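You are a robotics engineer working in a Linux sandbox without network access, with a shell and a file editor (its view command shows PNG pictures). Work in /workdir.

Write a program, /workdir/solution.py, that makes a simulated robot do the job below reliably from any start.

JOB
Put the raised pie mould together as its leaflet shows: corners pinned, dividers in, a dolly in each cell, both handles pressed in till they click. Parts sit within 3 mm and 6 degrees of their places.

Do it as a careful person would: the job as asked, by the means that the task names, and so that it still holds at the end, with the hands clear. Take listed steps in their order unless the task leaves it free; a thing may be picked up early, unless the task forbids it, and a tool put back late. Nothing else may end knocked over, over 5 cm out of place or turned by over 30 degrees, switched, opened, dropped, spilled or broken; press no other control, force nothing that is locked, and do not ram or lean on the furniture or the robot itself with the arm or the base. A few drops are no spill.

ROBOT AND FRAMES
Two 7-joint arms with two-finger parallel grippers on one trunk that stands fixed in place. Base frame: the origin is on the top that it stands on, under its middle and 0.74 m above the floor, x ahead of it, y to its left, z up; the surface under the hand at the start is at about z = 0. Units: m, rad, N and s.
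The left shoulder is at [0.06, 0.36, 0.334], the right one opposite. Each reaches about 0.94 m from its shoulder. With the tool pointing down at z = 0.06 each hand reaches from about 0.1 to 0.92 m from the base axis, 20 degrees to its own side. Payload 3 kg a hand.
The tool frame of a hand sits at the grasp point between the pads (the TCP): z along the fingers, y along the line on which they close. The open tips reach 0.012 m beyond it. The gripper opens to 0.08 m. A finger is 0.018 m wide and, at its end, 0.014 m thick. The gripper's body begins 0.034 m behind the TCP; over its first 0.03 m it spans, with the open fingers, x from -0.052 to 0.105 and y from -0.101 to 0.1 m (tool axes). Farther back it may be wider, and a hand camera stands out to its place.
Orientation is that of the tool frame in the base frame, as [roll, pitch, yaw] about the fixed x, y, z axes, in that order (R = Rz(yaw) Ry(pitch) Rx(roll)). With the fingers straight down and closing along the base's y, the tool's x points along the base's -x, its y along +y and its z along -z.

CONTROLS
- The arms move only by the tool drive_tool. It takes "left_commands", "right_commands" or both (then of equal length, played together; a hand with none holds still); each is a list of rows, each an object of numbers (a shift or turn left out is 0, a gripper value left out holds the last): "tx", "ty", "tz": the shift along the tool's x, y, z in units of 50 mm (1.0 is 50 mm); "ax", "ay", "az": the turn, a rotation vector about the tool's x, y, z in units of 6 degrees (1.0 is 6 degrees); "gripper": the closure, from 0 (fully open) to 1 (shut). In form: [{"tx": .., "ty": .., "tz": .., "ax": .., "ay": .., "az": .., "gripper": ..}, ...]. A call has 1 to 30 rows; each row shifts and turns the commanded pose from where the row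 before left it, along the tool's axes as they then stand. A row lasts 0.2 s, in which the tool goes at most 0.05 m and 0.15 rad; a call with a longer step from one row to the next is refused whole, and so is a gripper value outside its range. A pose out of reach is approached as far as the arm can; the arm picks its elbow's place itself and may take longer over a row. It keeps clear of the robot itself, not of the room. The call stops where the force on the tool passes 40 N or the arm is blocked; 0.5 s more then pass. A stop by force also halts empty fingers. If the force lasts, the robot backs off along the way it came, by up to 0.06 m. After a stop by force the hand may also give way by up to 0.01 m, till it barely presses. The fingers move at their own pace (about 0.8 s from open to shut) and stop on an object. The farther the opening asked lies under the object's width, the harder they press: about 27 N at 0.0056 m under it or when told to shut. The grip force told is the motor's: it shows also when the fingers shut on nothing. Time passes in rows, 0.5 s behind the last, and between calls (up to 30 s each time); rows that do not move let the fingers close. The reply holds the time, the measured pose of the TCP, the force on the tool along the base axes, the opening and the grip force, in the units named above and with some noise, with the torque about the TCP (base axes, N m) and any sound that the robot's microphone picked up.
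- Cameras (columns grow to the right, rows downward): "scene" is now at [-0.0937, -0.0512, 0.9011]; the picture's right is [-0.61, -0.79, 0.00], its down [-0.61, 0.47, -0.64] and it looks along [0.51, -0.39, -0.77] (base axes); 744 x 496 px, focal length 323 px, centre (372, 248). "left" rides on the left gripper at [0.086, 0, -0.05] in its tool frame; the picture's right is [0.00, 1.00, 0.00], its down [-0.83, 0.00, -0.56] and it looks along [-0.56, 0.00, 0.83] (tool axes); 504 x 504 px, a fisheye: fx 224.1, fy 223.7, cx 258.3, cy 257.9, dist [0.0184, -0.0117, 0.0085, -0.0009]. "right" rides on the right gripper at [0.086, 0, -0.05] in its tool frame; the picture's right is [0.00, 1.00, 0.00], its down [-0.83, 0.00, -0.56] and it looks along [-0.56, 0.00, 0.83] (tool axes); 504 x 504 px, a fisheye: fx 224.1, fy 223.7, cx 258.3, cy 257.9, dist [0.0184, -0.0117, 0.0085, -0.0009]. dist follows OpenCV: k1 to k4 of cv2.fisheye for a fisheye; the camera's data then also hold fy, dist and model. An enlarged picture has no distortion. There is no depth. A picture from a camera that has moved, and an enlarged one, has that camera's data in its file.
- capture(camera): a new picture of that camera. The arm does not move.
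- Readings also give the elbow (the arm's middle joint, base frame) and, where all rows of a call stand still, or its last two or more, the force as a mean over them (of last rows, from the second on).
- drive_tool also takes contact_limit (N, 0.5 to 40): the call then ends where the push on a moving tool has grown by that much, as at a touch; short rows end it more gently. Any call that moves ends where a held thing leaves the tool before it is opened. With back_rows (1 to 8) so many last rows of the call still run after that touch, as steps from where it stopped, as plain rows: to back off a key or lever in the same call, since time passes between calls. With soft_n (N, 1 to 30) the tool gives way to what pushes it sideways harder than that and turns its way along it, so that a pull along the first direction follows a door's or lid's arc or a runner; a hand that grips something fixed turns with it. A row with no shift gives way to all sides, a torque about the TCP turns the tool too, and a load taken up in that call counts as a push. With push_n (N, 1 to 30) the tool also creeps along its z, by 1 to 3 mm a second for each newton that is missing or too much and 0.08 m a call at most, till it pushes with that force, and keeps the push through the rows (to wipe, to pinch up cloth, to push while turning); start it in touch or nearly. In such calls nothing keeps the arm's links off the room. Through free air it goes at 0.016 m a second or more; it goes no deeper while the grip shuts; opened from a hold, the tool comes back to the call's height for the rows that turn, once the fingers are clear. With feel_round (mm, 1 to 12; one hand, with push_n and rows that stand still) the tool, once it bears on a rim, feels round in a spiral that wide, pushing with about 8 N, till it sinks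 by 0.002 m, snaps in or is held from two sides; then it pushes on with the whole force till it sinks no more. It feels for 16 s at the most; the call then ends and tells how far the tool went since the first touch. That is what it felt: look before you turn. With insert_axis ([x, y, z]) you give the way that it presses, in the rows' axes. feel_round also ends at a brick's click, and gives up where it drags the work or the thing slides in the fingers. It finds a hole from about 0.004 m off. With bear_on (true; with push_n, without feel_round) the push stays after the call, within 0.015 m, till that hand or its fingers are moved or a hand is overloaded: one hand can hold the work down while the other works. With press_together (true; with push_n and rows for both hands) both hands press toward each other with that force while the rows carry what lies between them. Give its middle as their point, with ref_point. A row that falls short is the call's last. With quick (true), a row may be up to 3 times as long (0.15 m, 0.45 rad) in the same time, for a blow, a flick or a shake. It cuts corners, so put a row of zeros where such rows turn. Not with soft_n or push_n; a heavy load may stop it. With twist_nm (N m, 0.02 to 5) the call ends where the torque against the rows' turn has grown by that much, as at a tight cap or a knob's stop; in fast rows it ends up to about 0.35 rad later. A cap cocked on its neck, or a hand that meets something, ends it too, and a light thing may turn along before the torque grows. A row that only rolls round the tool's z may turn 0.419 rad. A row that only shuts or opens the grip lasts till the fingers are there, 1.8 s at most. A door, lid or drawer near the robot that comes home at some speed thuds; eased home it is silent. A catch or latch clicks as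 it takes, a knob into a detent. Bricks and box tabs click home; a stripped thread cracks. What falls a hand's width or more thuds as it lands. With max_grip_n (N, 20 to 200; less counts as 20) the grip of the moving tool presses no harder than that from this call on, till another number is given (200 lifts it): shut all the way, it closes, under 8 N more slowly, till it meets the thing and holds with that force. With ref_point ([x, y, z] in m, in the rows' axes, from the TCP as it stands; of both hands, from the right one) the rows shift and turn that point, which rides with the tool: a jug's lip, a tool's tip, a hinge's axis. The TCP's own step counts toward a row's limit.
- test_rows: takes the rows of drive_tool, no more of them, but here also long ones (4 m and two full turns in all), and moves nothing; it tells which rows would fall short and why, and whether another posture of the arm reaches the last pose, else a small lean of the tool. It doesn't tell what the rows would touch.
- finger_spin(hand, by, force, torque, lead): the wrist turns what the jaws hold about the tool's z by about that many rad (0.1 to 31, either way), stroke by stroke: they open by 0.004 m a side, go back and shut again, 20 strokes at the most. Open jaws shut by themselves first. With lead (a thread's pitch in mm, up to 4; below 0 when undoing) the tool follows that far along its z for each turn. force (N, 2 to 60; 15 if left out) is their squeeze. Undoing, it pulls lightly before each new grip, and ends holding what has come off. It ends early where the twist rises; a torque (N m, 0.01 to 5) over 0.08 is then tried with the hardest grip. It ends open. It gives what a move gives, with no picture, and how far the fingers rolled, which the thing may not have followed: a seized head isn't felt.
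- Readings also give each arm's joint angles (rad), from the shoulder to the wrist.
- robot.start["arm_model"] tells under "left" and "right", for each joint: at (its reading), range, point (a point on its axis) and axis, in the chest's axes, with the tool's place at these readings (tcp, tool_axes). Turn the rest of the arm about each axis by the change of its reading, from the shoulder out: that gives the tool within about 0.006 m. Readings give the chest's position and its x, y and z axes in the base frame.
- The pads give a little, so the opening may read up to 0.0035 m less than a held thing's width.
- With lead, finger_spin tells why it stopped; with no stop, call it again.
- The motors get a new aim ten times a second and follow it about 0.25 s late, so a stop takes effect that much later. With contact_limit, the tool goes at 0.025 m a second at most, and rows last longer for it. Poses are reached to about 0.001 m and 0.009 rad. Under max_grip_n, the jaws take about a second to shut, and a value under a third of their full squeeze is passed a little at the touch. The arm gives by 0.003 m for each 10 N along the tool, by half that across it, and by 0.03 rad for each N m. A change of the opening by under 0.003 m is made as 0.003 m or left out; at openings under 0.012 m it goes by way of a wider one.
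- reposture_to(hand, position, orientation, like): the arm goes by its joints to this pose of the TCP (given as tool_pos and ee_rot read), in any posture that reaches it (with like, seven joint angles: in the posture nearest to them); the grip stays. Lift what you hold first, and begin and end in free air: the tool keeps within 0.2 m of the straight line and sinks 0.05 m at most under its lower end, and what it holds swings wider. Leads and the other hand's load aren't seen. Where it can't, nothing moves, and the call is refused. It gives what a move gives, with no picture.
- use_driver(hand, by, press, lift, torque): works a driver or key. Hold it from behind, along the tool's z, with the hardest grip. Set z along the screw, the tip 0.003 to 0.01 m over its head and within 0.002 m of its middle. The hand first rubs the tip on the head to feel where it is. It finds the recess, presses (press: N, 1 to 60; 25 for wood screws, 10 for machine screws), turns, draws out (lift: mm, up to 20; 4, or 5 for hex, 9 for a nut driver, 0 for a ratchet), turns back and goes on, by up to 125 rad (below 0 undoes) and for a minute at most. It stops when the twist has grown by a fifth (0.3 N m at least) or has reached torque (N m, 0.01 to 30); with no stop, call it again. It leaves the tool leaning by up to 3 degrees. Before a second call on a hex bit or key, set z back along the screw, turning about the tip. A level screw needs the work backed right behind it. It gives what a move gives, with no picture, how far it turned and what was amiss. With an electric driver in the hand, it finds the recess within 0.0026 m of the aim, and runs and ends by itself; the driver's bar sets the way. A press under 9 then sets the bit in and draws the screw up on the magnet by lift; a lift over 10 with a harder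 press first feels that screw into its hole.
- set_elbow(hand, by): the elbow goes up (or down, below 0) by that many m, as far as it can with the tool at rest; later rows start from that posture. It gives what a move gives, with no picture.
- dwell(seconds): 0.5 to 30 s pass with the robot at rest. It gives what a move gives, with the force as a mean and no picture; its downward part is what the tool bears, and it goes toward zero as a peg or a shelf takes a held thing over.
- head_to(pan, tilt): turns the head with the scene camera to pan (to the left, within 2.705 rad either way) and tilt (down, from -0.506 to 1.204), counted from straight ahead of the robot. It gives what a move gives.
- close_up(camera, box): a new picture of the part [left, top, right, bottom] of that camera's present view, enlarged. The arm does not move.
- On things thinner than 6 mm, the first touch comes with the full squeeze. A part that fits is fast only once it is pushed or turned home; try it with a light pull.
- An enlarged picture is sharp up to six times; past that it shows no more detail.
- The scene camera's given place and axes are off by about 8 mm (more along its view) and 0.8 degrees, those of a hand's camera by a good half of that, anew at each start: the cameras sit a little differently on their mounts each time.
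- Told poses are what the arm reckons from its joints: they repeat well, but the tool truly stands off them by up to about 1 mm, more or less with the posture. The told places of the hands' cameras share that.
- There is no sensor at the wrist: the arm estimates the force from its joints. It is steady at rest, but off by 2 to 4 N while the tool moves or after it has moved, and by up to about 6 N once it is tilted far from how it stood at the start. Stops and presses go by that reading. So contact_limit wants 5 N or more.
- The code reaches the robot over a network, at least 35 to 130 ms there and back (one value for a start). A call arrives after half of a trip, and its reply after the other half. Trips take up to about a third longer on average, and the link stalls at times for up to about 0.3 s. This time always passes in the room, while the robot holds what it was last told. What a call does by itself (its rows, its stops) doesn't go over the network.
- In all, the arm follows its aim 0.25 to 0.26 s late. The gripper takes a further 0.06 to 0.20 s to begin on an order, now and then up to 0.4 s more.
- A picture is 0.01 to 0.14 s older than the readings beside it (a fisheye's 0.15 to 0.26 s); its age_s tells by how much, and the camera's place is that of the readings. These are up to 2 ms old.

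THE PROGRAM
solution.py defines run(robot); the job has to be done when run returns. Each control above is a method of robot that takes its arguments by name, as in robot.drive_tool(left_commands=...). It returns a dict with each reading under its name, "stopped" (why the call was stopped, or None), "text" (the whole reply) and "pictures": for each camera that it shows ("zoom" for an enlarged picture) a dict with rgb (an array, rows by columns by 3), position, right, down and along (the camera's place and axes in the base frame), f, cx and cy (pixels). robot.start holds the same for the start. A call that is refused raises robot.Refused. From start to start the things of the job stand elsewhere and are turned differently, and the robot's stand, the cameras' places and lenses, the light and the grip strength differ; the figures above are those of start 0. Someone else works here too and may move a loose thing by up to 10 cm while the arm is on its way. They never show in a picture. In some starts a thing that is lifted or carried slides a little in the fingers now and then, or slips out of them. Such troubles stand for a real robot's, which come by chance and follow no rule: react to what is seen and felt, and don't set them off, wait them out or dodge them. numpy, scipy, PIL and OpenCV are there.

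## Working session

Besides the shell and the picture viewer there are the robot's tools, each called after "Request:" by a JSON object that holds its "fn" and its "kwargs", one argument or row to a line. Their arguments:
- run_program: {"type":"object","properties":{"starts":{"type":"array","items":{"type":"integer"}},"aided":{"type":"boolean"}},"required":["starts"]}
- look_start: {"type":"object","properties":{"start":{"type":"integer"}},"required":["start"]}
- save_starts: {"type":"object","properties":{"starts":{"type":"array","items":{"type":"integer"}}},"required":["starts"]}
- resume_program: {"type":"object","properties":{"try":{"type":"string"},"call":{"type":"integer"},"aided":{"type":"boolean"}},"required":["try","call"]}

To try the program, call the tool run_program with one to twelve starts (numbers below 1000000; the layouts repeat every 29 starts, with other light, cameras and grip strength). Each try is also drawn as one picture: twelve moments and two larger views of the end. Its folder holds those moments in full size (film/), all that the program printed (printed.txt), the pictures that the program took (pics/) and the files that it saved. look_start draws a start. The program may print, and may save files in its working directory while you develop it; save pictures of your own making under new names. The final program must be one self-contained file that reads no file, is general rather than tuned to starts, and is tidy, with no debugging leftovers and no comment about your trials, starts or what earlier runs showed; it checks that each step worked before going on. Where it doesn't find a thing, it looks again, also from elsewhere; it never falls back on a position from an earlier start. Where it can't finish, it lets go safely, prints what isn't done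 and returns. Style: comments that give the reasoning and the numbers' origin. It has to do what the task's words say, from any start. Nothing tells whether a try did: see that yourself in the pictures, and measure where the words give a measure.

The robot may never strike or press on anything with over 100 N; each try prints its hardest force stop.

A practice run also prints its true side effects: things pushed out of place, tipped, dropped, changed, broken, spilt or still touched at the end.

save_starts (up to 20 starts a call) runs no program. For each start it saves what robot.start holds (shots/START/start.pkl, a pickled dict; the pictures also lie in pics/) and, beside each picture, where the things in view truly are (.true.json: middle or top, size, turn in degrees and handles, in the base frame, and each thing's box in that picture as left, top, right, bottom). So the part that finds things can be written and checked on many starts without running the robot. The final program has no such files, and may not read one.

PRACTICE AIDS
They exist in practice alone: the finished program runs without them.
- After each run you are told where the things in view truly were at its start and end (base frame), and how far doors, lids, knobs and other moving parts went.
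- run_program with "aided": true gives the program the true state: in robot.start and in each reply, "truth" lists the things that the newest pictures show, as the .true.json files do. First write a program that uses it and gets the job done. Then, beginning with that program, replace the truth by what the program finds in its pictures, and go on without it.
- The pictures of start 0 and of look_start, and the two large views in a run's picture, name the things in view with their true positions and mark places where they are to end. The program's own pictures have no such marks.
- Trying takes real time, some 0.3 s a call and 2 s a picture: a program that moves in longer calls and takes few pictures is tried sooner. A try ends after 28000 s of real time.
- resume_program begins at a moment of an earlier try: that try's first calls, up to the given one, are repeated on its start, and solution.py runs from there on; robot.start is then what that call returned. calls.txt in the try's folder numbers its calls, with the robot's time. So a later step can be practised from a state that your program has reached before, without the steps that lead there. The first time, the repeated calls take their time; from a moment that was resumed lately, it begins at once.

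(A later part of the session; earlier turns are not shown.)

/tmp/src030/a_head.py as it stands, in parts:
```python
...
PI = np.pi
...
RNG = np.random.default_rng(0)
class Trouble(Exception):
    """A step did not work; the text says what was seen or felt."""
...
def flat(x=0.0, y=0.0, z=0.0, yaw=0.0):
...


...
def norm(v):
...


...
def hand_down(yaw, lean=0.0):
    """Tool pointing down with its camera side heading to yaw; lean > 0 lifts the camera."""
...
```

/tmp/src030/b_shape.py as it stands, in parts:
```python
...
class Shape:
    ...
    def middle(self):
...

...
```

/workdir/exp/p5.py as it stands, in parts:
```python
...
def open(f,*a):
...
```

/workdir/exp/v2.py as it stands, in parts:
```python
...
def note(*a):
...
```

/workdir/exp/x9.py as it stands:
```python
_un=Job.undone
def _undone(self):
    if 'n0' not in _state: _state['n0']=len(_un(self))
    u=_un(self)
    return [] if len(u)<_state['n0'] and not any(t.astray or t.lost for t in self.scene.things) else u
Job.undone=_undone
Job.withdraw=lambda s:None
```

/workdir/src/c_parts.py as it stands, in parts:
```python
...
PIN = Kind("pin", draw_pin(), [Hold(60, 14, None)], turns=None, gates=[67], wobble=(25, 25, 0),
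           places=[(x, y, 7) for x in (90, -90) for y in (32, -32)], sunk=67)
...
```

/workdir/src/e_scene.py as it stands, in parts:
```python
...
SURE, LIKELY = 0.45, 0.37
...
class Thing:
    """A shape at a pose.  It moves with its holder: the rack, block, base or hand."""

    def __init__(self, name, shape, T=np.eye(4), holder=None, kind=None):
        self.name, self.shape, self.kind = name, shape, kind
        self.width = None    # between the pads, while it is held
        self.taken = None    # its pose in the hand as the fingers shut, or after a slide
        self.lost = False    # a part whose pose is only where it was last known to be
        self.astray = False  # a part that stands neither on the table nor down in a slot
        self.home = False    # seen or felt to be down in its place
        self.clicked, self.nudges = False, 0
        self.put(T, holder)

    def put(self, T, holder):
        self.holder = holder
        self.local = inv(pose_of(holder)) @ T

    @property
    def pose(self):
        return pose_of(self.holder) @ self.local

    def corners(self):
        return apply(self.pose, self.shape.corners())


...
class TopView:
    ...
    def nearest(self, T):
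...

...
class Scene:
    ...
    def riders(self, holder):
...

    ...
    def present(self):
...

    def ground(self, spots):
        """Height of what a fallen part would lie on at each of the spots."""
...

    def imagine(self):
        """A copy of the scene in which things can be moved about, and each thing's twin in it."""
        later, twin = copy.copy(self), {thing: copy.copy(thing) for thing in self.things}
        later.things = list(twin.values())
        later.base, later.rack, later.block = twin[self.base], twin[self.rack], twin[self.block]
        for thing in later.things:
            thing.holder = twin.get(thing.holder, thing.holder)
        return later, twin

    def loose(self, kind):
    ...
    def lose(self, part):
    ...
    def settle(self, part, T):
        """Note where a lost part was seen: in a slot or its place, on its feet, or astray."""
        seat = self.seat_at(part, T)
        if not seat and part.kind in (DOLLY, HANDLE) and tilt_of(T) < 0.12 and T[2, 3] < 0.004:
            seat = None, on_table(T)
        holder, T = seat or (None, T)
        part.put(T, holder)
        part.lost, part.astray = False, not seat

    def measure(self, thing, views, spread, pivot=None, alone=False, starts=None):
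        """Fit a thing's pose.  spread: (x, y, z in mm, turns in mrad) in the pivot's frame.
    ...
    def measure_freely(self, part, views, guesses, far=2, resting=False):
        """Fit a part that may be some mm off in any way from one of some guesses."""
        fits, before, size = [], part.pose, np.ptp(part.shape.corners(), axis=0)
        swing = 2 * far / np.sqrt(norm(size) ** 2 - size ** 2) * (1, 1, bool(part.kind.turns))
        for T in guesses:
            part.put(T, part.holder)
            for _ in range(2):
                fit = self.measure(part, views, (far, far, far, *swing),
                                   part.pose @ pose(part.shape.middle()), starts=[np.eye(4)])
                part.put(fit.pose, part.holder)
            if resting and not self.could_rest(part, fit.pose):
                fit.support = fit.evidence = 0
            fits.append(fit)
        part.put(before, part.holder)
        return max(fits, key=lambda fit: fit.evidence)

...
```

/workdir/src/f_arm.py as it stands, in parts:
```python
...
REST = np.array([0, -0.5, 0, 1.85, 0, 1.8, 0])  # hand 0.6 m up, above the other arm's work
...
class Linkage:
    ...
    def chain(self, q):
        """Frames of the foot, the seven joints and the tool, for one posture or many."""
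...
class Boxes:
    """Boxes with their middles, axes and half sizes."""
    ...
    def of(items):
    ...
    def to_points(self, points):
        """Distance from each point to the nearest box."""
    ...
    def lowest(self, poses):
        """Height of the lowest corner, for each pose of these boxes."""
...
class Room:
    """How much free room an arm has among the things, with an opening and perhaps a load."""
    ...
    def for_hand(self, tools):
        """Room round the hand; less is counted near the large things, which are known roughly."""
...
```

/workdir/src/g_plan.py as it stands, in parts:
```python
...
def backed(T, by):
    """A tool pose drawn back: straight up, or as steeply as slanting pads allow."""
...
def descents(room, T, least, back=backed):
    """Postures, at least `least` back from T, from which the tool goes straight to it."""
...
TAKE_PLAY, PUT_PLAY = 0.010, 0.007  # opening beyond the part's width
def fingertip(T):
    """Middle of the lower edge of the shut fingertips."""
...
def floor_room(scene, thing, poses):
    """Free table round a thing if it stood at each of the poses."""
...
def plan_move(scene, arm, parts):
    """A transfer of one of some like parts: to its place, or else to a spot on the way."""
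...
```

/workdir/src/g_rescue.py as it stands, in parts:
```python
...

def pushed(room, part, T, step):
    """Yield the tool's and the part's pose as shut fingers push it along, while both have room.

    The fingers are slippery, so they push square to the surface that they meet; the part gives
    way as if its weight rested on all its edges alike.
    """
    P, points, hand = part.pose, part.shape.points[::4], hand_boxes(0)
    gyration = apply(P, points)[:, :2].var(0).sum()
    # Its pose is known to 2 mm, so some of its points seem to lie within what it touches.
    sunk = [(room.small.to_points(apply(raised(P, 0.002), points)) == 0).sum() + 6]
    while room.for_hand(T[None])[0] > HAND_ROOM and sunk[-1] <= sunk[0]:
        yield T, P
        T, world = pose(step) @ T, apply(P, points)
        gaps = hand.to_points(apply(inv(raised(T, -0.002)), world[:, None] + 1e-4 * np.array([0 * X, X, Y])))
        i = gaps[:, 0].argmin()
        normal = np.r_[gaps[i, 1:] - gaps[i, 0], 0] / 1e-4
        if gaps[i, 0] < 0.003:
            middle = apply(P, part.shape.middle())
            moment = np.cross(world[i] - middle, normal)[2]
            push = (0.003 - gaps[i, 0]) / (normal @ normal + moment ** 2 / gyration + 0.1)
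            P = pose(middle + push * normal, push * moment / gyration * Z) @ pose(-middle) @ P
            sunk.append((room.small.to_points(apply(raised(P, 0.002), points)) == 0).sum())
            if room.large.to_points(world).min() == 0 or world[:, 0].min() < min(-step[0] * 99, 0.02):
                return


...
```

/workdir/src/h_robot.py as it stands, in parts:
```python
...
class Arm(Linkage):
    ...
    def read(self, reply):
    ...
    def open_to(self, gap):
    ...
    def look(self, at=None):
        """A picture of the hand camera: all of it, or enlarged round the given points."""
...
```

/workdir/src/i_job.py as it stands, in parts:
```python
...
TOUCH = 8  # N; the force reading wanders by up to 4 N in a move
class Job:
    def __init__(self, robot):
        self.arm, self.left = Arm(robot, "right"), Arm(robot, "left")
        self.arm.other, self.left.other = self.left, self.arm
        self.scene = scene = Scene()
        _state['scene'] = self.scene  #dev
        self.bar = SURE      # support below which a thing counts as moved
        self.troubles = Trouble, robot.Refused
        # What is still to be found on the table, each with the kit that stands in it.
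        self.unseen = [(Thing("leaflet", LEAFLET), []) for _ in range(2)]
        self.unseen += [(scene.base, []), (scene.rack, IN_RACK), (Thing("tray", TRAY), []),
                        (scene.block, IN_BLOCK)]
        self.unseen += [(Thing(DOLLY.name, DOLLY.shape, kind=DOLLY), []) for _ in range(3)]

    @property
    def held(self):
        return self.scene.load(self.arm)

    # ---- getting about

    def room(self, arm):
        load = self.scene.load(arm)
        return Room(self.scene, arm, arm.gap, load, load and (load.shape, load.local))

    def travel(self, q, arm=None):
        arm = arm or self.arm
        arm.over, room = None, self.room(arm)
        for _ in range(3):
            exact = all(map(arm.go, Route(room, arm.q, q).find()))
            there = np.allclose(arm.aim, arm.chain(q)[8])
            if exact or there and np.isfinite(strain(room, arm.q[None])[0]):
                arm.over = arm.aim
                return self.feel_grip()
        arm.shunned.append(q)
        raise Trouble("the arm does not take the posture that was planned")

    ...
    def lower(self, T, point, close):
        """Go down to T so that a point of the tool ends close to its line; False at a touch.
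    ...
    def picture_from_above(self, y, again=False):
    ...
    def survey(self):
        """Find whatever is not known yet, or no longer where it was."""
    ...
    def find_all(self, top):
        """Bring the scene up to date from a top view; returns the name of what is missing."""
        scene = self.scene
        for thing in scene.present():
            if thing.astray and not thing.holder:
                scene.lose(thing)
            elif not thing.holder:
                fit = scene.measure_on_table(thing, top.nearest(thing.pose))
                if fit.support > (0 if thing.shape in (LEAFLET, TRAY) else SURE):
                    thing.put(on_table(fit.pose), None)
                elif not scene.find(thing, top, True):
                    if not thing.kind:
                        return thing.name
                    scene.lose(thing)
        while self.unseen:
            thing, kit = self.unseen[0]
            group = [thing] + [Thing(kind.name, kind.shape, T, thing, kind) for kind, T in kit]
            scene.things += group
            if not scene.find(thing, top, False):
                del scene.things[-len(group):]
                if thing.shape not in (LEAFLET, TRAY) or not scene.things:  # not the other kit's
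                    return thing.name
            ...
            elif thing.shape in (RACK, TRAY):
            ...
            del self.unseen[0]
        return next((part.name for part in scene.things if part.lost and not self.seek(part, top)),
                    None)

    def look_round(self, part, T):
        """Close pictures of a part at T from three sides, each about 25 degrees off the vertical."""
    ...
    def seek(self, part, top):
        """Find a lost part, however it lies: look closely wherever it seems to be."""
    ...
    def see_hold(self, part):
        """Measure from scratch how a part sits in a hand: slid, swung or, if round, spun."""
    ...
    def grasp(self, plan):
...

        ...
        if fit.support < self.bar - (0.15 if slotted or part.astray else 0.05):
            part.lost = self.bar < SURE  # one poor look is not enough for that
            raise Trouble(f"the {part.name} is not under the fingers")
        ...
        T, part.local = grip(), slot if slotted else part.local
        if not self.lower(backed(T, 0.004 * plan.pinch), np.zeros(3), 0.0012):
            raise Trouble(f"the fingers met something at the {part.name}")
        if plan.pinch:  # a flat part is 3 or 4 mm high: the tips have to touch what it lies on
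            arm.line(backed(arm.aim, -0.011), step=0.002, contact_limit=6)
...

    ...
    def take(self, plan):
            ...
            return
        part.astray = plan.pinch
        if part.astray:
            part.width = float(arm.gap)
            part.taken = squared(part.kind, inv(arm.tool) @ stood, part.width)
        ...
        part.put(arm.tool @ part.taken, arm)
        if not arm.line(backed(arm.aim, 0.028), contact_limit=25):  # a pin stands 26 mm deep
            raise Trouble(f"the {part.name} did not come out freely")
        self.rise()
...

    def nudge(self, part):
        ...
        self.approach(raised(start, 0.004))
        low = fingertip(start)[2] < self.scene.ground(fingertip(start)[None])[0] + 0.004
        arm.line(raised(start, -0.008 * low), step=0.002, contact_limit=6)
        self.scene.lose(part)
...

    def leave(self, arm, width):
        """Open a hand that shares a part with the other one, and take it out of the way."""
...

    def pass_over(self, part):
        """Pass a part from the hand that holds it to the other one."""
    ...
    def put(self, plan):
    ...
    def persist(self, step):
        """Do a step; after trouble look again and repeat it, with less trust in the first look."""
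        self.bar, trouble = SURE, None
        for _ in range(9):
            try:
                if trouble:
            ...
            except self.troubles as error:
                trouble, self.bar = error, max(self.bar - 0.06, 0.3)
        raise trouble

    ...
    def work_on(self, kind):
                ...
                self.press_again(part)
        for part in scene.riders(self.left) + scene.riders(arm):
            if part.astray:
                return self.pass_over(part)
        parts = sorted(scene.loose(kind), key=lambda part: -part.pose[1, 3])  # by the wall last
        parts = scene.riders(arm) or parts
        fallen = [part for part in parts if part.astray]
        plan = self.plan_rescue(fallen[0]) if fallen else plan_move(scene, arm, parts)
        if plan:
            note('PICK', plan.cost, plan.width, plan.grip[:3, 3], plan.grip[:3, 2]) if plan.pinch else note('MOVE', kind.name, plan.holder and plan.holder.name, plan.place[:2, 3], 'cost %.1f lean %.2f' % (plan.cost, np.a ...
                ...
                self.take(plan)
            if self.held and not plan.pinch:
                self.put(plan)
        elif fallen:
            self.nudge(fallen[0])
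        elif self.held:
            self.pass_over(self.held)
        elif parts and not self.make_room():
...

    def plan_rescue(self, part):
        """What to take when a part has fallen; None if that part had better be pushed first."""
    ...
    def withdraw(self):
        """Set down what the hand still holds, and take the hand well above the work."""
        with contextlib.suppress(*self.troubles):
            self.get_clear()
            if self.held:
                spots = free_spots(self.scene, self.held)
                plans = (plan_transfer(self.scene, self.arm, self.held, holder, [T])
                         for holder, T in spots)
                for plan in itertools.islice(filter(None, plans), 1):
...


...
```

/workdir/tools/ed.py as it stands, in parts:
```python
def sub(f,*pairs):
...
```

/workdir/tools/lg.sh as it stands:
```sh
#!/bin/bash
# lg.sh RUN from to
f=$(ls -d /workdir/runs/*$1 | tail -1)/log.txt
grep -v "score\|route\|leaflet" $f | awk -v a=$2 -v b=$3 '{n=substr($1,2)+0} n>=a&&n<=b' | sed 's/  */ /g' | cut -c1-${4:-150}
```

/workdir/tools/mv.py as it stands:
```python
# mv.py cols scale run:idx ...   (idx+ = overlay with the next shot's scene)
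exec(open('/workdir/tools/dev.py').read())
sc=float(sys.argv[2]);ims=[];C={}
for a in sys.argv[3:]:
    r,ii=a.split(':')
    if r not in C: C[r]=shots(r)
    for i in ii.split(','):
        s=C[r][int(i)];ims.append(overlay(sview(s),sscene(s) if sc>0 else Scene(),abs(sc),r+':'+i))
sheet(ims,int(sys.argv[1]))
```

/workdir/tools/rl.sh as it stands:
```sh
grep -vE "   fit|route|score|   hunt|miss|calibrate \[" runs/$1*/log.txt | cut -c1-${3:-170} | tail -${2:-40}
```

```bash
cd /workdir; rm -rf /tmp/src036; cp -r src /tmp/src036; cat > /tmp/e.py <<'E'
exec(open('/workdir/tools/ed.py').read())
sub('g_rescue.py','''def pushed(room''','''def way_out(room, T):
    """Three poses that lift a fallen part, with a step aside if something overhangs it."""
    def way(step, height):
        return backed(T, height), flat(*step) @ backed(T, height + 0.004), flat(*step) @ backed(T, 0.04)

    def tightness(choice):
        up, aside, _ = way(*choice)
        line = np.r_[np.linspace(T, up, 8), np.linspace(up, aside, 6),
                     np.linspace(aside, backed(aside, 0.08), 20)]
        lengths = norm(np.diff(line[:, :3, 3], axis=0))
        return lengths @ (0.02 + np.maximum(1 - room.for_hand(line[1:]) / 0.005, 0) ** 2)

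    choices = zip(RNG.uniform(-0.015, 0.015, (200, 2)), RNG.uniform(0.003, 0.03, 200))
    return way(*min([((0, 0), 0.01), *choices], key=tightness))


def plan_lay_down(scene, arm, part):
    """Posture and pose with which a hand lays a part on the bare table, as flat as it can."""
    room = Room(scene, arm, part.width + PUT_PLAY, without=part)
    poses = np.array([flat(*RNG.uniform((0.15, scene.side), (0.6, scene.left)))
                      @ pose(turn=RNG.normal(0, (0.5, 0.5, 0))) @ hand_down(yaw, 0)
                      for yaw in RNG.uniform(-PI, PI, 3000)])
    poses[:, 2, 3] -= Boxes.of([(part.shape, part.local)]).lowest(poses)
    free = floor_room(scene, part, poses @ part.local)
    cost = (poses @ part.local)[:, 2] @ np.r_[part.shape.middle(), 1] - free
    for T in poses[free > 0.01][cost[free > 0.01].argsort()]:
        over, strains = descents(room, T, 0.05)
        if len(over):
            return over[strains.argmin()], T
    raise Trouble(f"there is no room to lay the {part.name} down")


def pushed(room''',
'''            if room.large.to_points(world).min() == 0 or world[:, 0].min() < min(-step[0] * 99, 0.02):
                return''','''            off_the_table = step[0] < 0 and world[:, 0].min() < 0.02
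            if off_the_table or room.large.to_points(world).min() == 0:
                return''')
sub('e_scene.py','''        self.clicked, self.nudges = False, 0
''','''        self.clicked, self.fell, self.nudges = False, False, 0
''','''        part.lost, part.astray = False, not seat
''','''        part.lost, part.astray = False, not seat
        part.fell |= part.astray
''')
sub('i_job.py','''        self.bar = SURE      # support below which a thing counts as moved
''','''        self.failures = 0  # of the present step
''','''    # ---- getting about
''','''    @property
    def bar(self):
        """Support below which a thing counts as moved; less once a new search has confirmed it."""
        return max(SURE - 0.06 * self.failures, 0.3)

    # ---- getting about
''','''        return next((part.name for part in scene.things if part.lost and not self.seek(part, top)),
                    None)
''','''        lost = itertools.chain((part for part in scene.things if part.lost), self.knocked_over(top))
        return next((part.name for part in lost if not self.seek(part, top)), None)

    def knocked_over(self, top):
        """Once something has fallen: yield the parts that no longer stand where they stood."""
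        scene = self.scene
        holders = [scene.rack, scene.block] + [scene.base] * bool(scene.loose(PIN))  # then it is firm
        for part in scene.present() if any(thing.fell for thing in scene.things) else ():
            fit = functools.partial(scene.measure, part, spread=part.kind and part.kind.play)
            if part.holder in holders and fit(top.nearest(part.pose)).support < LIKELY:
                views = self.look_round(part, part.pose)
                if views and fit(views).support < 0.3:
                    note('KNOCKED', part.name)
                    scene.lose(part)
                    yield part
''','''        part.astray = plan.pinch
        if part.astray:
''','''        fallen, part.astray = part.astray, plan.pinch
        if plan.pinch:
''','''        if not arm.line(backed(arm.aim, 0.028), contact_limit=25):  # a pin stands 26 mm deep
''','''        out = way_out(self.room(arm), arm.aim) if fallen else [backed(arm.aim, 0.028)]  # of a 26 mm hole
        note('   out', [(P - arm.aim)[:3, 3] for P in out[:2]]) if fallen else 0
        if not arm.line(*out, contact_limit=25):
''','''    def leave(self, arm, width):''','''    def lay_down(self, part):
        """Lay a part on the bare table, with whichever hand and grip holds it."""
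        arm = part.holder
        over, T = plan_lay_down(self.scene, arm, part)
        note('LAY DOWN', part.name, T[:3, 3])
        self.travel(over, arm)
        arm.line(backed(T, -0.005), contact_limit=TOUCH)
        self.scene.lose(part)
        arm.open_to(part.width + PUT_PLAY)
        if not arm.line(arm.over, step=0.01):
            raise Trouble("the hand was stopped on its way up")
        self.travel(REST, self.left)

    def leave(self, arm, width):''','''        """Do a step; after trouble look again and repeat it, with less trust in the first look."""
        self.bar, trouble = SURE, None
        for _ in range(9):
''','''        """Do a step; after trouble look again and repeat it."""
        trouble = None
        for self.failures in range(9):
''','''                trouble, self.bar = error, max(self.bar - 0.06, 0.3)
''','''                trouble = error
''','''            part.lost = self.bar < SURE  # one poor''','''            part.lost = self.failures > 0  # one poor''',
'''        for part in scene.riders(self.left) + scene.riders(arm):
            if part.astray:
                return self.pass_over(part)
''','''        in_vain = self.failures in (3, 6)  # time to change how a fallen part lies
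        for part in scene.riders(self.left) + scene.riders(arm):
            if part.astray and in_vain:
                self.lay_down(part)
                return self.survey()
            if part.astray:
                return self.pass_over(part)
            self.see_hold(part)
''','''        plan = self.plan_rescue(fallen[0]) if fallen else plan_move(scene, arm, parts)
''','''        plan = not in_vain and self.plan_rescue(fallen[0]) if fallen else plan_move(scene, arm, parts)
''','''        for _ in range(3):
            self.travel(plan.over_place)''','''        for _ in range(2):
            self.travel(plan.over_place)''',
'''            if self.held:
                spots =''','''            if self.held and not self.held.astray:
                spots =''','''        with contextlib.suppress(*self.troubles):
            self.picture_from_above(-0.3)
''','''        with contextlib.suppress(*self.troubles):
            for part in self.scene.riders(self.arm) + self.scene.riders(self.left):
                self.lay_down(part)
        with contextlib.suppress(*self.troubles):
            self.picture_from_above(-0.3)
''')
E
python /tmp/e.py && python tools/build.py dev tools/resume.py exp/x9.py; grep -n "def hand_down" -A6 src/*.py; cat cases.json | cut -c1-600
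```

```text
src/a_head.py:103:def hand_down(yaw, lean=0.0):
src/a_head.py-104-    """Tool pointing down with its camera side heading to yaw; lean > 0 lifts the camera."""
src/a_head.py-105-    return flat(yaw=yaw) @ pose(turn=(PI, 0, 0)) @ pose(turn=(0, lean, 0))
src/a_head.py-106-
src/a_head.py-107-
{"020_start125:8:short wall": [60.0, [-0.178, -0.377, 0.03, 2.403, -0.031, 1.412, -0.141]], "020_start122:76:dolly": [521.0, [-0.168, -0.375, 0.024, 2.4, -0.037, 1.419, -0.134]], "020_start127:67:dolly": [453.5, [-0.038, -0.38, -0.096, 2.405, -0.07, 1.412, -0.101]], "019_start95:24:long wall": [172.4, [-0.178, -0.38, 0.033, 2.407, -0.035, 1.407, -0.136]], "019_start100:27:long wall": [221.0, [-0.178, -0.38, 0.031, 2.405, -0.033, 1.41, -0.14]], "018_start96:96:handle": [684.6, [-0.197, -0.379, 0.049, 2.405, -0.028, 1.412, -0.141]], "024_start131:8:short wall": [53.7, [-0.175, -0.374, 0.028, 2.4
```

```bash
cd /workdir; cat > /tmp/e.py <<'E'
exec(open('/workdir/tools/ed.py').read())
sub('i_job.py','''            if self.held and not plan.pinch:
                self.put(plan)
''','''            if self.held and not plan.pinch:
                self.put(plan)
                if plan.part.fell:  # picking it up may have disturbed its neighbours
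                    self.survey()
''')
E
python /tmp/e.py && python tools/build.py dev tools/resume.py exp/x9.py
```

```text
(no output)
```

Request:
{"fn": "resume_program", "kwargs": {
  "try": "024_start131",
  "call": 26
}}

```text
start 131: the program ran to its end; ended at 290 s after 145 calls; force stops 0; side effects: none; picture: runs/036_start131/film.png
truly, at the start (base frame, m): mould base middle [0.33, -0.205, 0.007], turned -90.0 degrees; long mould wall middle [0.362, 0.055, 0.044], turned -88.0 degrees; short mould wall middle [0.3, 0.109, 0.044], turned -88.0 degrees; copper divider middle [0.24, 0.106, 0.048], turned -88.0 degrees; long mould wall middle [0.422, 0.057, 0.044], turned -88.0 degrees; short mould wall middle [0.304, -0.003, 0.044], turned -88.0 degrees; copper divider middle [0.244, -0.006, 0.048], turned -88.0 degrees; corner pin middle [0.364, -0.46, 0.048], turned -89.0 degrees; corner pin middle [0.364, -0.503, 0.048], turned -89.0 degrees; corner pin middle [0.41, -0.458, 0.048], turned -89.0 degrees; corner pin middle [0.41, -0.502, 0.048], turned -89.0 degrees; pie dolly middle [0.166, -0.47, 0.045], turned 171.0 degrees; pie dolly middle [0.2, -0.24, 0.045], turned -16.0 degrees; pie dolly middle [0.435, -0.256, 0.045], turned -82.0 degrees; mould handle middle [0.319, -0.442, 0.043], turned 1.0 degrees; mould handle middle [0.32, -0.524, 0.043], turned 1.0 degrees
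truly, at the end (base frame, m): mould base middle [0.33, -0.205, 0.007], turned -90.0 degrees; long mould wall middle [0.365, 0.055, 0.044], turned -88.0 degrees; short mould wall middle [0.33, -0.115, 0.04], turned 0.0 degrees; copper divider middle [0.241, 0.107, 0.048], turned -88.0 degrees; long mould wall middle [0.422, 0.057, 0.044], turned -88.0 degrees; short mould wall middle [0.305, -0.003, 0.044], turned -88.0 degrees; copper divider middle [0.245, -0.005, 0.048], turned -88.0 degrees; corner pin middle [0.364, -0.46, 0.048], turned -89.0 degrees; corner pin middle [0.364, -0.503, 0.048], turned -89.0 degrees; corner pin middle [0.41, -0.458, 0.048], turned -89.0 degrees; corner pin middle [0.41, -0.502, 0.048], turned -89.0 degrees; pie dolly middle [0.166, -0.47, 0.045], turned 171.0 degrees; pie dolly middle [0.2, -0.24, 0.045], turned -16.0 degrees; pie dolly middle [0.435, -0.256, 0.045], turned -82.0 degrees; mould handle middle [0.319, -0.442, 0.043], turned 1.0 degrees; mould handle middle [0.32, -0.524, 0.043], turned 1.0 degrees
Looking again, because the fingers shut to 0.0 mm on the short wall.
Looking again, because the short wall has slipped out of the fingers.
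The mould is together: every part is in its place and both handles have clicked.
```

```bash
cd /workdir; sh tools/rl.sh 036 45 150
```

```text
[0] CASE 024_start131:8:short wall 53.7 53.7
[7] find tray 1.5998681326247033 [0.352 0.324] -0.14260133019032548
[10] SEEK short wall [0.329 0.129 0.04 ] [-0.003  0.801  0.598] 0.6209059074074045 280.9581389867193
[10] PICK 4.207271675197646 0.051000000000000004 [0.001 0.003 0.053] [-0.121 -0.781 -0.613]
[12]    pinch [-0.544 -0.018 -6.367] [ 1.7 -0.8  1.9]
[12]    gap 0.0 [ 1.7 -1.   2.1]
[12] TROUBLE the fingers shut to 0.0 mm on the short wall
[18] SEEK short wall [0.32  0.132 0.022] [ 0.085 -0.996 -0.006] 0.4501693474030528 189.0034237555227
[18] MOVE short wall base [-0.09  0.  ] cost 0.7 lean 0.20 [ 1.1 -0.  -0.1  2.5 -0.2  0.9 -0.5] [ 0.5 -0.2  0.2  2.7  0.2  0.8  0.5] t 114.1
[20]    gap 0.0039 [0.4 2.3 2.2]
[20] STOP stopped in row 3 (right hand): the held thing left the tool; the commanded pose is now the measured one [-0.4  1.6  1.3] 0.0
[20] TROUBLE the short wall has slipped out of the fingers
[26] SEEK short wall [0.321 0.132 0.023] [ 0.093 -0.996 -0.008] 0.5508993445119159 250.96211460819927
[29] SEEK short wall [ 0.304 -0.003  0.042] [ 0.    -0.003  1.   ] 0.4452457068454578 179.7820188062772
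[29] PICK 6.35193449601424 0.031 [-0.036 -0.011  0.023] [ 0.197  0.98  -0.039]
[31]    pinch [ 0.675  0.64  -4.021] [1.  1.2 0.8]
[31]    gap 0.0289 [-2.   0.1 -0.4]
[31]    out [array([0.   , 0.   , 0.007]), array([-0.014, -0.001,  0.011])]
[32] HOLD short wall [-2.15  -0.728  2.132] [-0.019 -0.058  0.003] 0.62 171 same 0.42 82
[32] PASS left 24.850527843360176 0.028 [0.037 0.    0.022] [-0.996 -0.094  0.   ] True
[36] HOLD short wall [0.184 0.036 0.497] [-0.005  0.006 -0.002] 0.57 161 same 0.57 156
[37]    taker sees [-2.446  0.083 -0.542] 0.6415980518125572
[38]    taker sees [-0.288 -0.012  0.679] 0.4837500427397758
[38]    gap 0.0281 [1.1 1.1 0.5]
[39] HOLD short wall [ 0.329  0.369 -0.413] [-0.003 -0.004 -0.01 ] 0.56 109 same 0.58 114
[39] PASS right 2.454094387597233 0.004 [0.    0.    0.052] [ 0.  0. -1.] False
[40] HOLD short wall [ 0.306 -0.301 -0.545] [ 0.003  0.002 -0.013] 0.61 117 same 0.60 115
[41]    taker sees [ 0.569 -1.012 -0.512] 0.6043487995038584
[42]    taker sees [ 0.248  0.208 -1.105] 0.5224070931767861
[42]    gap 0.0039 [ 0.3 -0.5  0.9]
[43] HOLD short wall [-0.605  0.296  1.862] [-0.001  0.003 -0.005] 0.55 131 same 0.51 129
[43] MOVE short wall base [-0.09  0.  ] cost 0.9 lean -0.00 [ 0.4 -0.3  0.3  2.4  0.1  1.2 -0.5] [ 0.4 -0.3  0.3  2.8  0.2  0.6  0.6] t 262.3
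[46]    seat [0.576 0.424 0.767] [1.2 1.1 3.5]
[50] cpu 62.746529846
```

```bash
cd /workdir; cat > /tmp/e.py <<'E'
exec(open('/workdir/tools/ed.py').read())
sub('i_job.py','''        if not self.lower(backed(T, 0.004 * plan.pinch), np.zeros(3), 0.0012):''','''        low = plan.pinch and scene.near_ground(fingertip(T))
        if not self.lower(backed(T, 0.004 * low), np.zeros(3), 0.0012):''',
'''        if plan.pinch:  # a flat part''','''        if low:  # a flat part''',
'''        low = fingertip(start)[2] < self.scene.ground(fingertip(start)[None])[0] + 0.004
''','''        low = self.scene.near_ground(fingertip(start))
''')
sub('e_scene.py','''    def imagine(self):''','''    def near_ground(self, point):
        return abs(point[2] - self.ground(point[None])[0]) < 0.007

    def imagine(self):''')
E
python /tmp/e.py && python tools/build.py dev tools/resume.py exp/x9.py; python tools/mv.py 4 -0.6 036_start131:9,10,11,17
```

```text
(no output)
```

View /workdir/view/a.png

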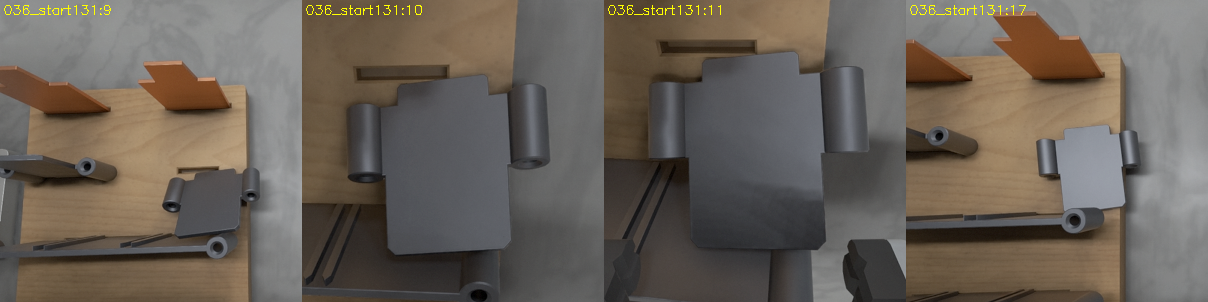

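Request:
{"fn": "resume_program", "kwargs": {
  "try": "020_start127",
  "call": 284
}}

```text
start 127: the program ran to its end; ended at 707 s after 120 calls; force stops 0; side effects: mould dolly is still touched; picture: runs/037_start127/film.png
truly, at the start (base frame, m): mould base middle [0.289, -0.246, 0.007], turned -8.0 degrees; long mould wall middle [0.381, -0.005, 0.044], turned -81.0 degrees; short mould wall middle [0.313, 0.04, 0.044], turned -81.0 degrees; copper divider middle [0.254, 0.031, 0.048], turned -81.0 degrees; long mould wall middle [0.44, 0.005, 0.044], turned -81.0 degrees; short mould wall middle [0.331, -0.07, 0.044], turned -81.0 degrees; copper divider middle [0.272, -0.08, 0.048], turned -81.0 degrees; corner pin middle [0.334, -0.545, 0.048], turned -82.0 degrees; corner pin middle [0.339, -0.588, 0.048], turned -82.0 degrees; corner pin middle [0.38, -0.538, 0.048], turned -82.0 degrees; corner pin middle [0.385, -0.581, 0.048], turned -82.0 degrees; pie dolly middle [0.214, -0.535, 0.045], turned -5.0 degrees; pie dolly middle [0.334, -0.375, 0.045], turned 173.0 degrees; pie dolly middle [0.445, -0.449, 0.045], turned -99.0 degrees; mould handle middle [0.287, -0.532, 0.043], turned 8.0 degrees; mould handle middle [0.298, -0.613, 0.043], turned 8.0 degrees
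truly, at the end (base frame, m): mould base middle [0.361, -0.255, 0.007], turned -8.0 degrees; long mould wall middle [0.357, -0.287, 0.04], turned 172.0 degrees; short mould wall middle [0.45, -0.268, 0.04], turned -98.0 degrees; copper divider middle [0.391, -0.259, 0.053], turned -98.0 degrees; long mould wall middle [0.366, -0.223, 0.04], turned -8.0 degrees; short mould wall middle [0.272, -0.242, 0.04], turned -99.0 degrees; copper divider middle [0.333, -0.251, 0.053], turned -98.0 degrees; corner pin middle [0.446, -0.299, 0.049], turned -55.0 degrees; corner pin middle [0.268, -0.274, 0.049], turned -98.0 degrees; corner pin middle [0.455, -0.237, 0.049], turned -52.0 degrees; corner pin middle [0.277, -0.211, 0.049], turned -75.0 degrees; pie dolly middle [0.214, -0.536, 0.045], turned -8.0 degrees; pie dolly middle [0.357, -0.198, 0.37], turned 169.0 degrees; pie dolly middle [0.42, -0.263, 0.059], turned -98.0 degrees; mould handle middle [0.287, -0.531, 0.043], turned 8.0 degrees; mould handle middle [0.298, -0.613, 0.043], turned 8.0 degrees
Looking again, because the dolly is not under the fingers.
The mould is together: every part is in its place and both handles have clicked.
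```

Request:
{"fn": "resume_program", "kwargs": {
  "try": "018_start96",
  "call": 429
}}

```text
start 96: the program ran to its end; ended at 1112 s after 211 calls; force stops 0; side effects: none; picture: runs/038_start96/film.png
truly, at the start (base frame, m): mould base middle [0.272, -0.398, 0.007], turned 175.0 degrees; long mould wall middle [0.351, -0.081, 0.044], turned -97.0 degrees; short mould wall middle [0.298, -0.018, 0.044], turned -97.0 degrees; copper divider middle [0.238, -0.011, 0.048], turned -97.0 degrees; long mould wall middle [0.41, -0.088, 0.044], turned -97.0 degrees; short mould wall middle [0.285, -0.129, 0.044], turned -97.0 degrees; copper divider middle [0.225, -0.122, 0.048], turned -97.0 degrees; corner pin middle [0.426, -0.525, 0.048], turned -89.0 degrees; corner pin middle [0.426, -0.568, 0.048], turned -89.0 degrees; corner pin middle [0.472, -0.523, 0.048], turned -89.0 degrees; corner pin middle [0.472, -0.567, 0.048], turned -89.0 degrees; pie dolly middle [0.19, -0.534, 0.045], turned -35.0 degrees; pie dolly middle [0.547, -0.598, 0.045], turned -131.0 degrees; pie dolly middle [0.29, -0.564, 0.045], turned -4.0 degrees; mould handle middle [0.381, -0.505, 0.043], turned 1.0 degrees; mould handle middle [0.382, -0.587, 0.043], turned 1.0 degrees
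truly, at the end (base frame, m): mould base middle [0.374, -0.423, 0.007], turned -178.0 degrees; long mould wall middle [0.375, -0.455, 0.04], turned -178.0 degrees; short mould wall middle [0.464, -0.42, 0.04], turned 92.0 degrees; copper divider middle [0.403, -0.422, 0.053], turned 92.0 degrees; long mould wall middle [0.373, -0.391, 0.04], turned 2.0 degrees; short mould wall middle [0.284, -0.427, 0.04], turned 92.0 degrees; copper divider middle [0.346, -0.423, 0.053], turned 92.0 degrees; corner pin middle [0.463, -0.388, 0.049], turned -40.0 degrees; corner pin middle [0.283, -0.395, 0.049], turned -107.0 degrees; corner pin middle [0.465, -0.452, 0.049], turned -50.0 degrees; corner pin middle [0.286, -0.458, 0.049], turned -155.0 degrees; pie dolly middle [0.434, -0.42, 0.059], turned 2.0 degrees; pie dolly middle [0.316, -0.426, 0.059], turned 2.0 degrees; pie dolly middle [0.375, -0.423, 0.059], turned 2.0 degrees; mould handle middle [0.381, -0.503, 0.043], turned 0.0 degrees; mould handle middle [0.494, -0.418, 0.025], turned -178.0 degrees
Looking again, because the hand has no way to get at the handle.
The mould is together: every part is in its place and both handles have clicked.
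```

```bash
cd /workdir; sh tools/rl.sh 037 30 150; sh tools/rl.sh 038 30 150
```

```text
[0] CASE 020_start127:67:dolly 453.5 453.5
[7] find tray 1.785466351461705 [0.356 0.222] -0.14481791748071515
[10] SEEK dolly [ 0.232 -0.441  0.023] [-0.004 -1.    -0.014] 0.4503985294939476 196.40279232554144
[10] MOVE dolly base [-0.059  0.   ] cost 0.9 lean 0.20 [-0.3 -0.2  0.1  2.6  0.   0.9 -0. ] [-0.  -0.3  0.3  2.6  0.2  1.   0.3] t 473.9
[12]    gap 0.027 [1.9 1.1 1. ]
[15]    seat [1.542 0.367 0.267] [ 1.6 -1.1  1.9]
[16] MOVE dolly base [0. 0.] cost 3.3 lean 0.45 [-0.7 -0.5 -0.1  2.9 -0.2  1.2 -0.1] [-0.2 -0.3  0.4  2.7  0.4  1.2  0.4] t 522.0
[18] TROUBLE the dolly is not under the fingers
[24] SEEK dolly [ 0.232 -0.441  0.02 ] [ 0.999 -0.037  0.001] 0.46605550776524496 211.24012498903653
[24] PICK 6.959239553165024 0.033 [ 0.001 -0.     0.077] [-0.986  0.128  0.11 ]
[26]    gap 0.0278 [ 0.1 -0.9  0.9]
[26]    out [array([0.   , 0.   , 0.003]), array([0.004, 0.004, 0.007])]
[27] HOLD dolly [-0.494 -0.091  4.009] [-0.049 -0.111 -0.007] 0.69 115 same 0.23 11
[27] PASS left 23.626393304120295 0.044 [-0.     0.     0.041] [ 0.968  0.    -0.252] True
[31] HOLD dolly [-6.055 -0.01   0.437] [ 0.009 -0.014  0.006] 0.78 156 same 0.22 21
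[31] STALE
[32] HOLD dolly [-0.147  0.104 -0.402] [-0.001 -0.001  0.   ] 0.76 163 same 0.75 163
[32] PASS left 23.49691142363668 0.044 [-0.     0.     0.042] [0.975 0.    0.222] True
[33] HOLD dolly [0.307 0.154 0.545] [0.002 0.001 0.003] 0.73 161 same 0.73 160
[34]    taker sees [-1.443 -1.107  1.736] 0.47427737037095635
[35]    taker sees [ 1.768 -0.656 -3.244] 0.39755317637033843
[35]    gap 0.045 [ 0.9 -0.9  1.7]
[36] HOLD dolly [-1.097 -0.08   1.063] [-0.013  0.004 -0.009] 0.50 117 same 0.51 111
[36] PASS right 2.42325734827796 0.027 [0.    0.    0.076] [-0.402 -0.166 -0.9  ] False
[37] HOLD dolly [-0.716 -0.095  0.143] [-0.011 -0.002 -0.002] 0.57 150 same 0.57 145
[38]    taker sees [-1.137 -0.471 -1.29 ] 0.6631586102766339
[39]    taker sees [-0.201  0.096  0.383] 0.5708536891484974
[39]    gap 0.027 [-0.2 -2.7  2.5]
[39] cpu 106.689373279
[39] PICK 2.9518395948667373 0.038 [0.    0.007 0.019] [-0.043 -0.997  0.062]
[41]    pinch [ 0.376 -0.337  0.025] [-0.1 -0.6  0.1]
[41]    gap 0.0381 [-0.5  0.3 -0.7]
[41]    out [array([0.  , 0.  , 0.03]), array([-0.002,  0.003,  0.034])]
[42] HOLD handle [-1.229  0.492 -0.024] [-0.057 -0.023 -0.009] 0.66 117 same 0.37 28
[42] PASS left 26.779789822293107 0.048 [-0.    -0.     0.017] [0.    0.819 0.574] True
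[46] HOLD handle [-1.111 -0.046  0.979] [ 0.009 -0.004  0.003] 0.61 107 same 0.55 101
[47]    taker sees [0.44  0.516 0.126] 0.6166583789881047
[48]    taker sees [-0.441  0.181 -1.106] 0.4753055563418374
[48]    gap 0.0481 [ 0.7 -0.4  0.1]
[49] HOLD handle [-0.865 -0.061 -0.284] [ 0.004 -0.051  0.009] 0.49 125 same 0.58 121
[49] PASS right 6.211242645290639 0.016 [0.    0.    0.024] [ 0.199 -0.    -0.98 ] False
[49] refused [ 0.525  0.267  0.232  2.449  2.433  1.461 -0.023] [ 0.271  0.177 -0.023  2.504  1.791  2.012 -2.538]
[50] HOLD handle [-0.779 -0.105  0.118] [0.001 0.011 0.007] 0.53 166 same 0.50 92
[51]    taker sees [ 0.388 -0.351  0.27 ] 0.6760396845131117
[52]    taker sees [-2.703 -0.185  2.042] 0.6416189619410273
[52]    gap 0.0159 [ 0.6 -0.4  0.4]
[53] HOLD handle [-0.321 -0.659 -0.547] [ 0.007 -0.004 -0.002] 0.80 114 same 0.78 107
[53] MOVE handle block [ 0.041 -0.047] cost 0.8 lean 0.20 [ 0.9 -0.  -0.1  2.1  0.3  1.2  0.9] [-0.2 -0.1 -0.5  2.7  0.1  0.7  0.8] t 1014.5
[56]    seat [ 0.42  -0.057 -1.518] [-0.7 -0.8  1.1]
[59] MOVE handle base [-0.12  0.  ] cost 4.3 lean 0.30 [-0.3 -0.1 -0.3  2.6 -0.2  1.  -0.4] [-0.1  0.1 -0.   2.4 -0.1  1.  -0.1] t 1048.3
[61]    gap 0.0481 [-1.1 -0.7  0.2]
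[64]    seat [ 0.159 -0.733  0.873] [-0.1  0.  -1. ]
[64]    press 0.041 [-1.2  0.4  4.8] 0
[64]    press 0.0408 [-2.7 -0.7 11.7] 0
[64]    press 0.0407 [-1.9  0.6 13.3] 0
[64]    press 0.0406 [-4.2  1.  19. ] 0
[64] HEARD heard: snap 1090.7
[64]    press 0.0397 [-6.3  1.5 21.3] 1
[71] cpu 169.462887287
```

```bash
cd /workdir; bash tools/lg.sh 037_start127 16 18 130; grep -E "SEEK|NUDGE|TROUBLE|PICK|KNOCK" runs/038*/log.txt | cut -c1-130;  python tools/mv.py 4 0.7 037_start127:16,17 038_start96:9,16,23,30,38,40
```

```text
[16] fit dolly [-0.4 0.1 0.5 0.9 1.7 0.9] sup 0.44 0.45 n 464
[16] MOVE dolly base [0. 0.] cost 3.3 lean 0.45 [-0.7 -0.5 -0.1 2.9 -0.2 1.2 -0.1] [-0.2 -0.3 0.4 2.7 0.4 1.2 0.4] t 522.0
[17] fit dolly [-0.1 -0.8 0.4 -1.1 4.6 -7. ] sup 0.54 0.54 n 590
[18] fit dolly [-0.1 0. 0.4 -0.9 1.4 -0.9] sup 0.35 0.35 n 1118
[18] TROUBLE the dolly is not under the fingers
[9] SEEK handle [ 0.135 -0.357  0.001] [-0.02  -0.229 -0.973] 0 0
[12] SEEK handle [ 0.521 -0.43   0.039] [ 0.802 -0.38  -0.461] 0 0
[15] SEEK handle [ 0.513 -0.4    0.057] [ 0.717 -0.421 -0.556] 0.20523219176280866 0.3597609168787592
[16] SEEK handle [0.723 0.116 0.016] [-0.072 -0.494 -0.866] 0.2620090305169305 23.065669731342318
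[19] SEEK handle [ 0.517 -0.455  0.021] [-0.11  -0.441 -0.891] 0 0
[25] SEEK handle [ 0.519 -0.415  0.03 ] [-0.345  0.344 -0.874] 0 0
[28] SEEK handle [ 0.534 -0.456  0.011] [-0.036  0.47  -0.882] 0 0
[30] SEEK handle [ 0.12  -0.388  0.015] [ 0.772 -0.166  0.614] 0.23471639677138734 3.567403485110475
[33] SEEK handle [ 0.502 -0.418  0.017] [ 0.04  -0.974  0.223] 0.4073979190650358 168.25544369728823
[33] TROUBLE the hand has no way to get at the handle
[39] SEEK handle [0.536 0.022 0.007] [ 0.006  0.999 -0.052] 0.48668657603208193 153.77421677673968
[39] PICK 2.9518395948667373 0.038 [0.    0.007 0.019] [-0.043 -0.997  0.062]
```

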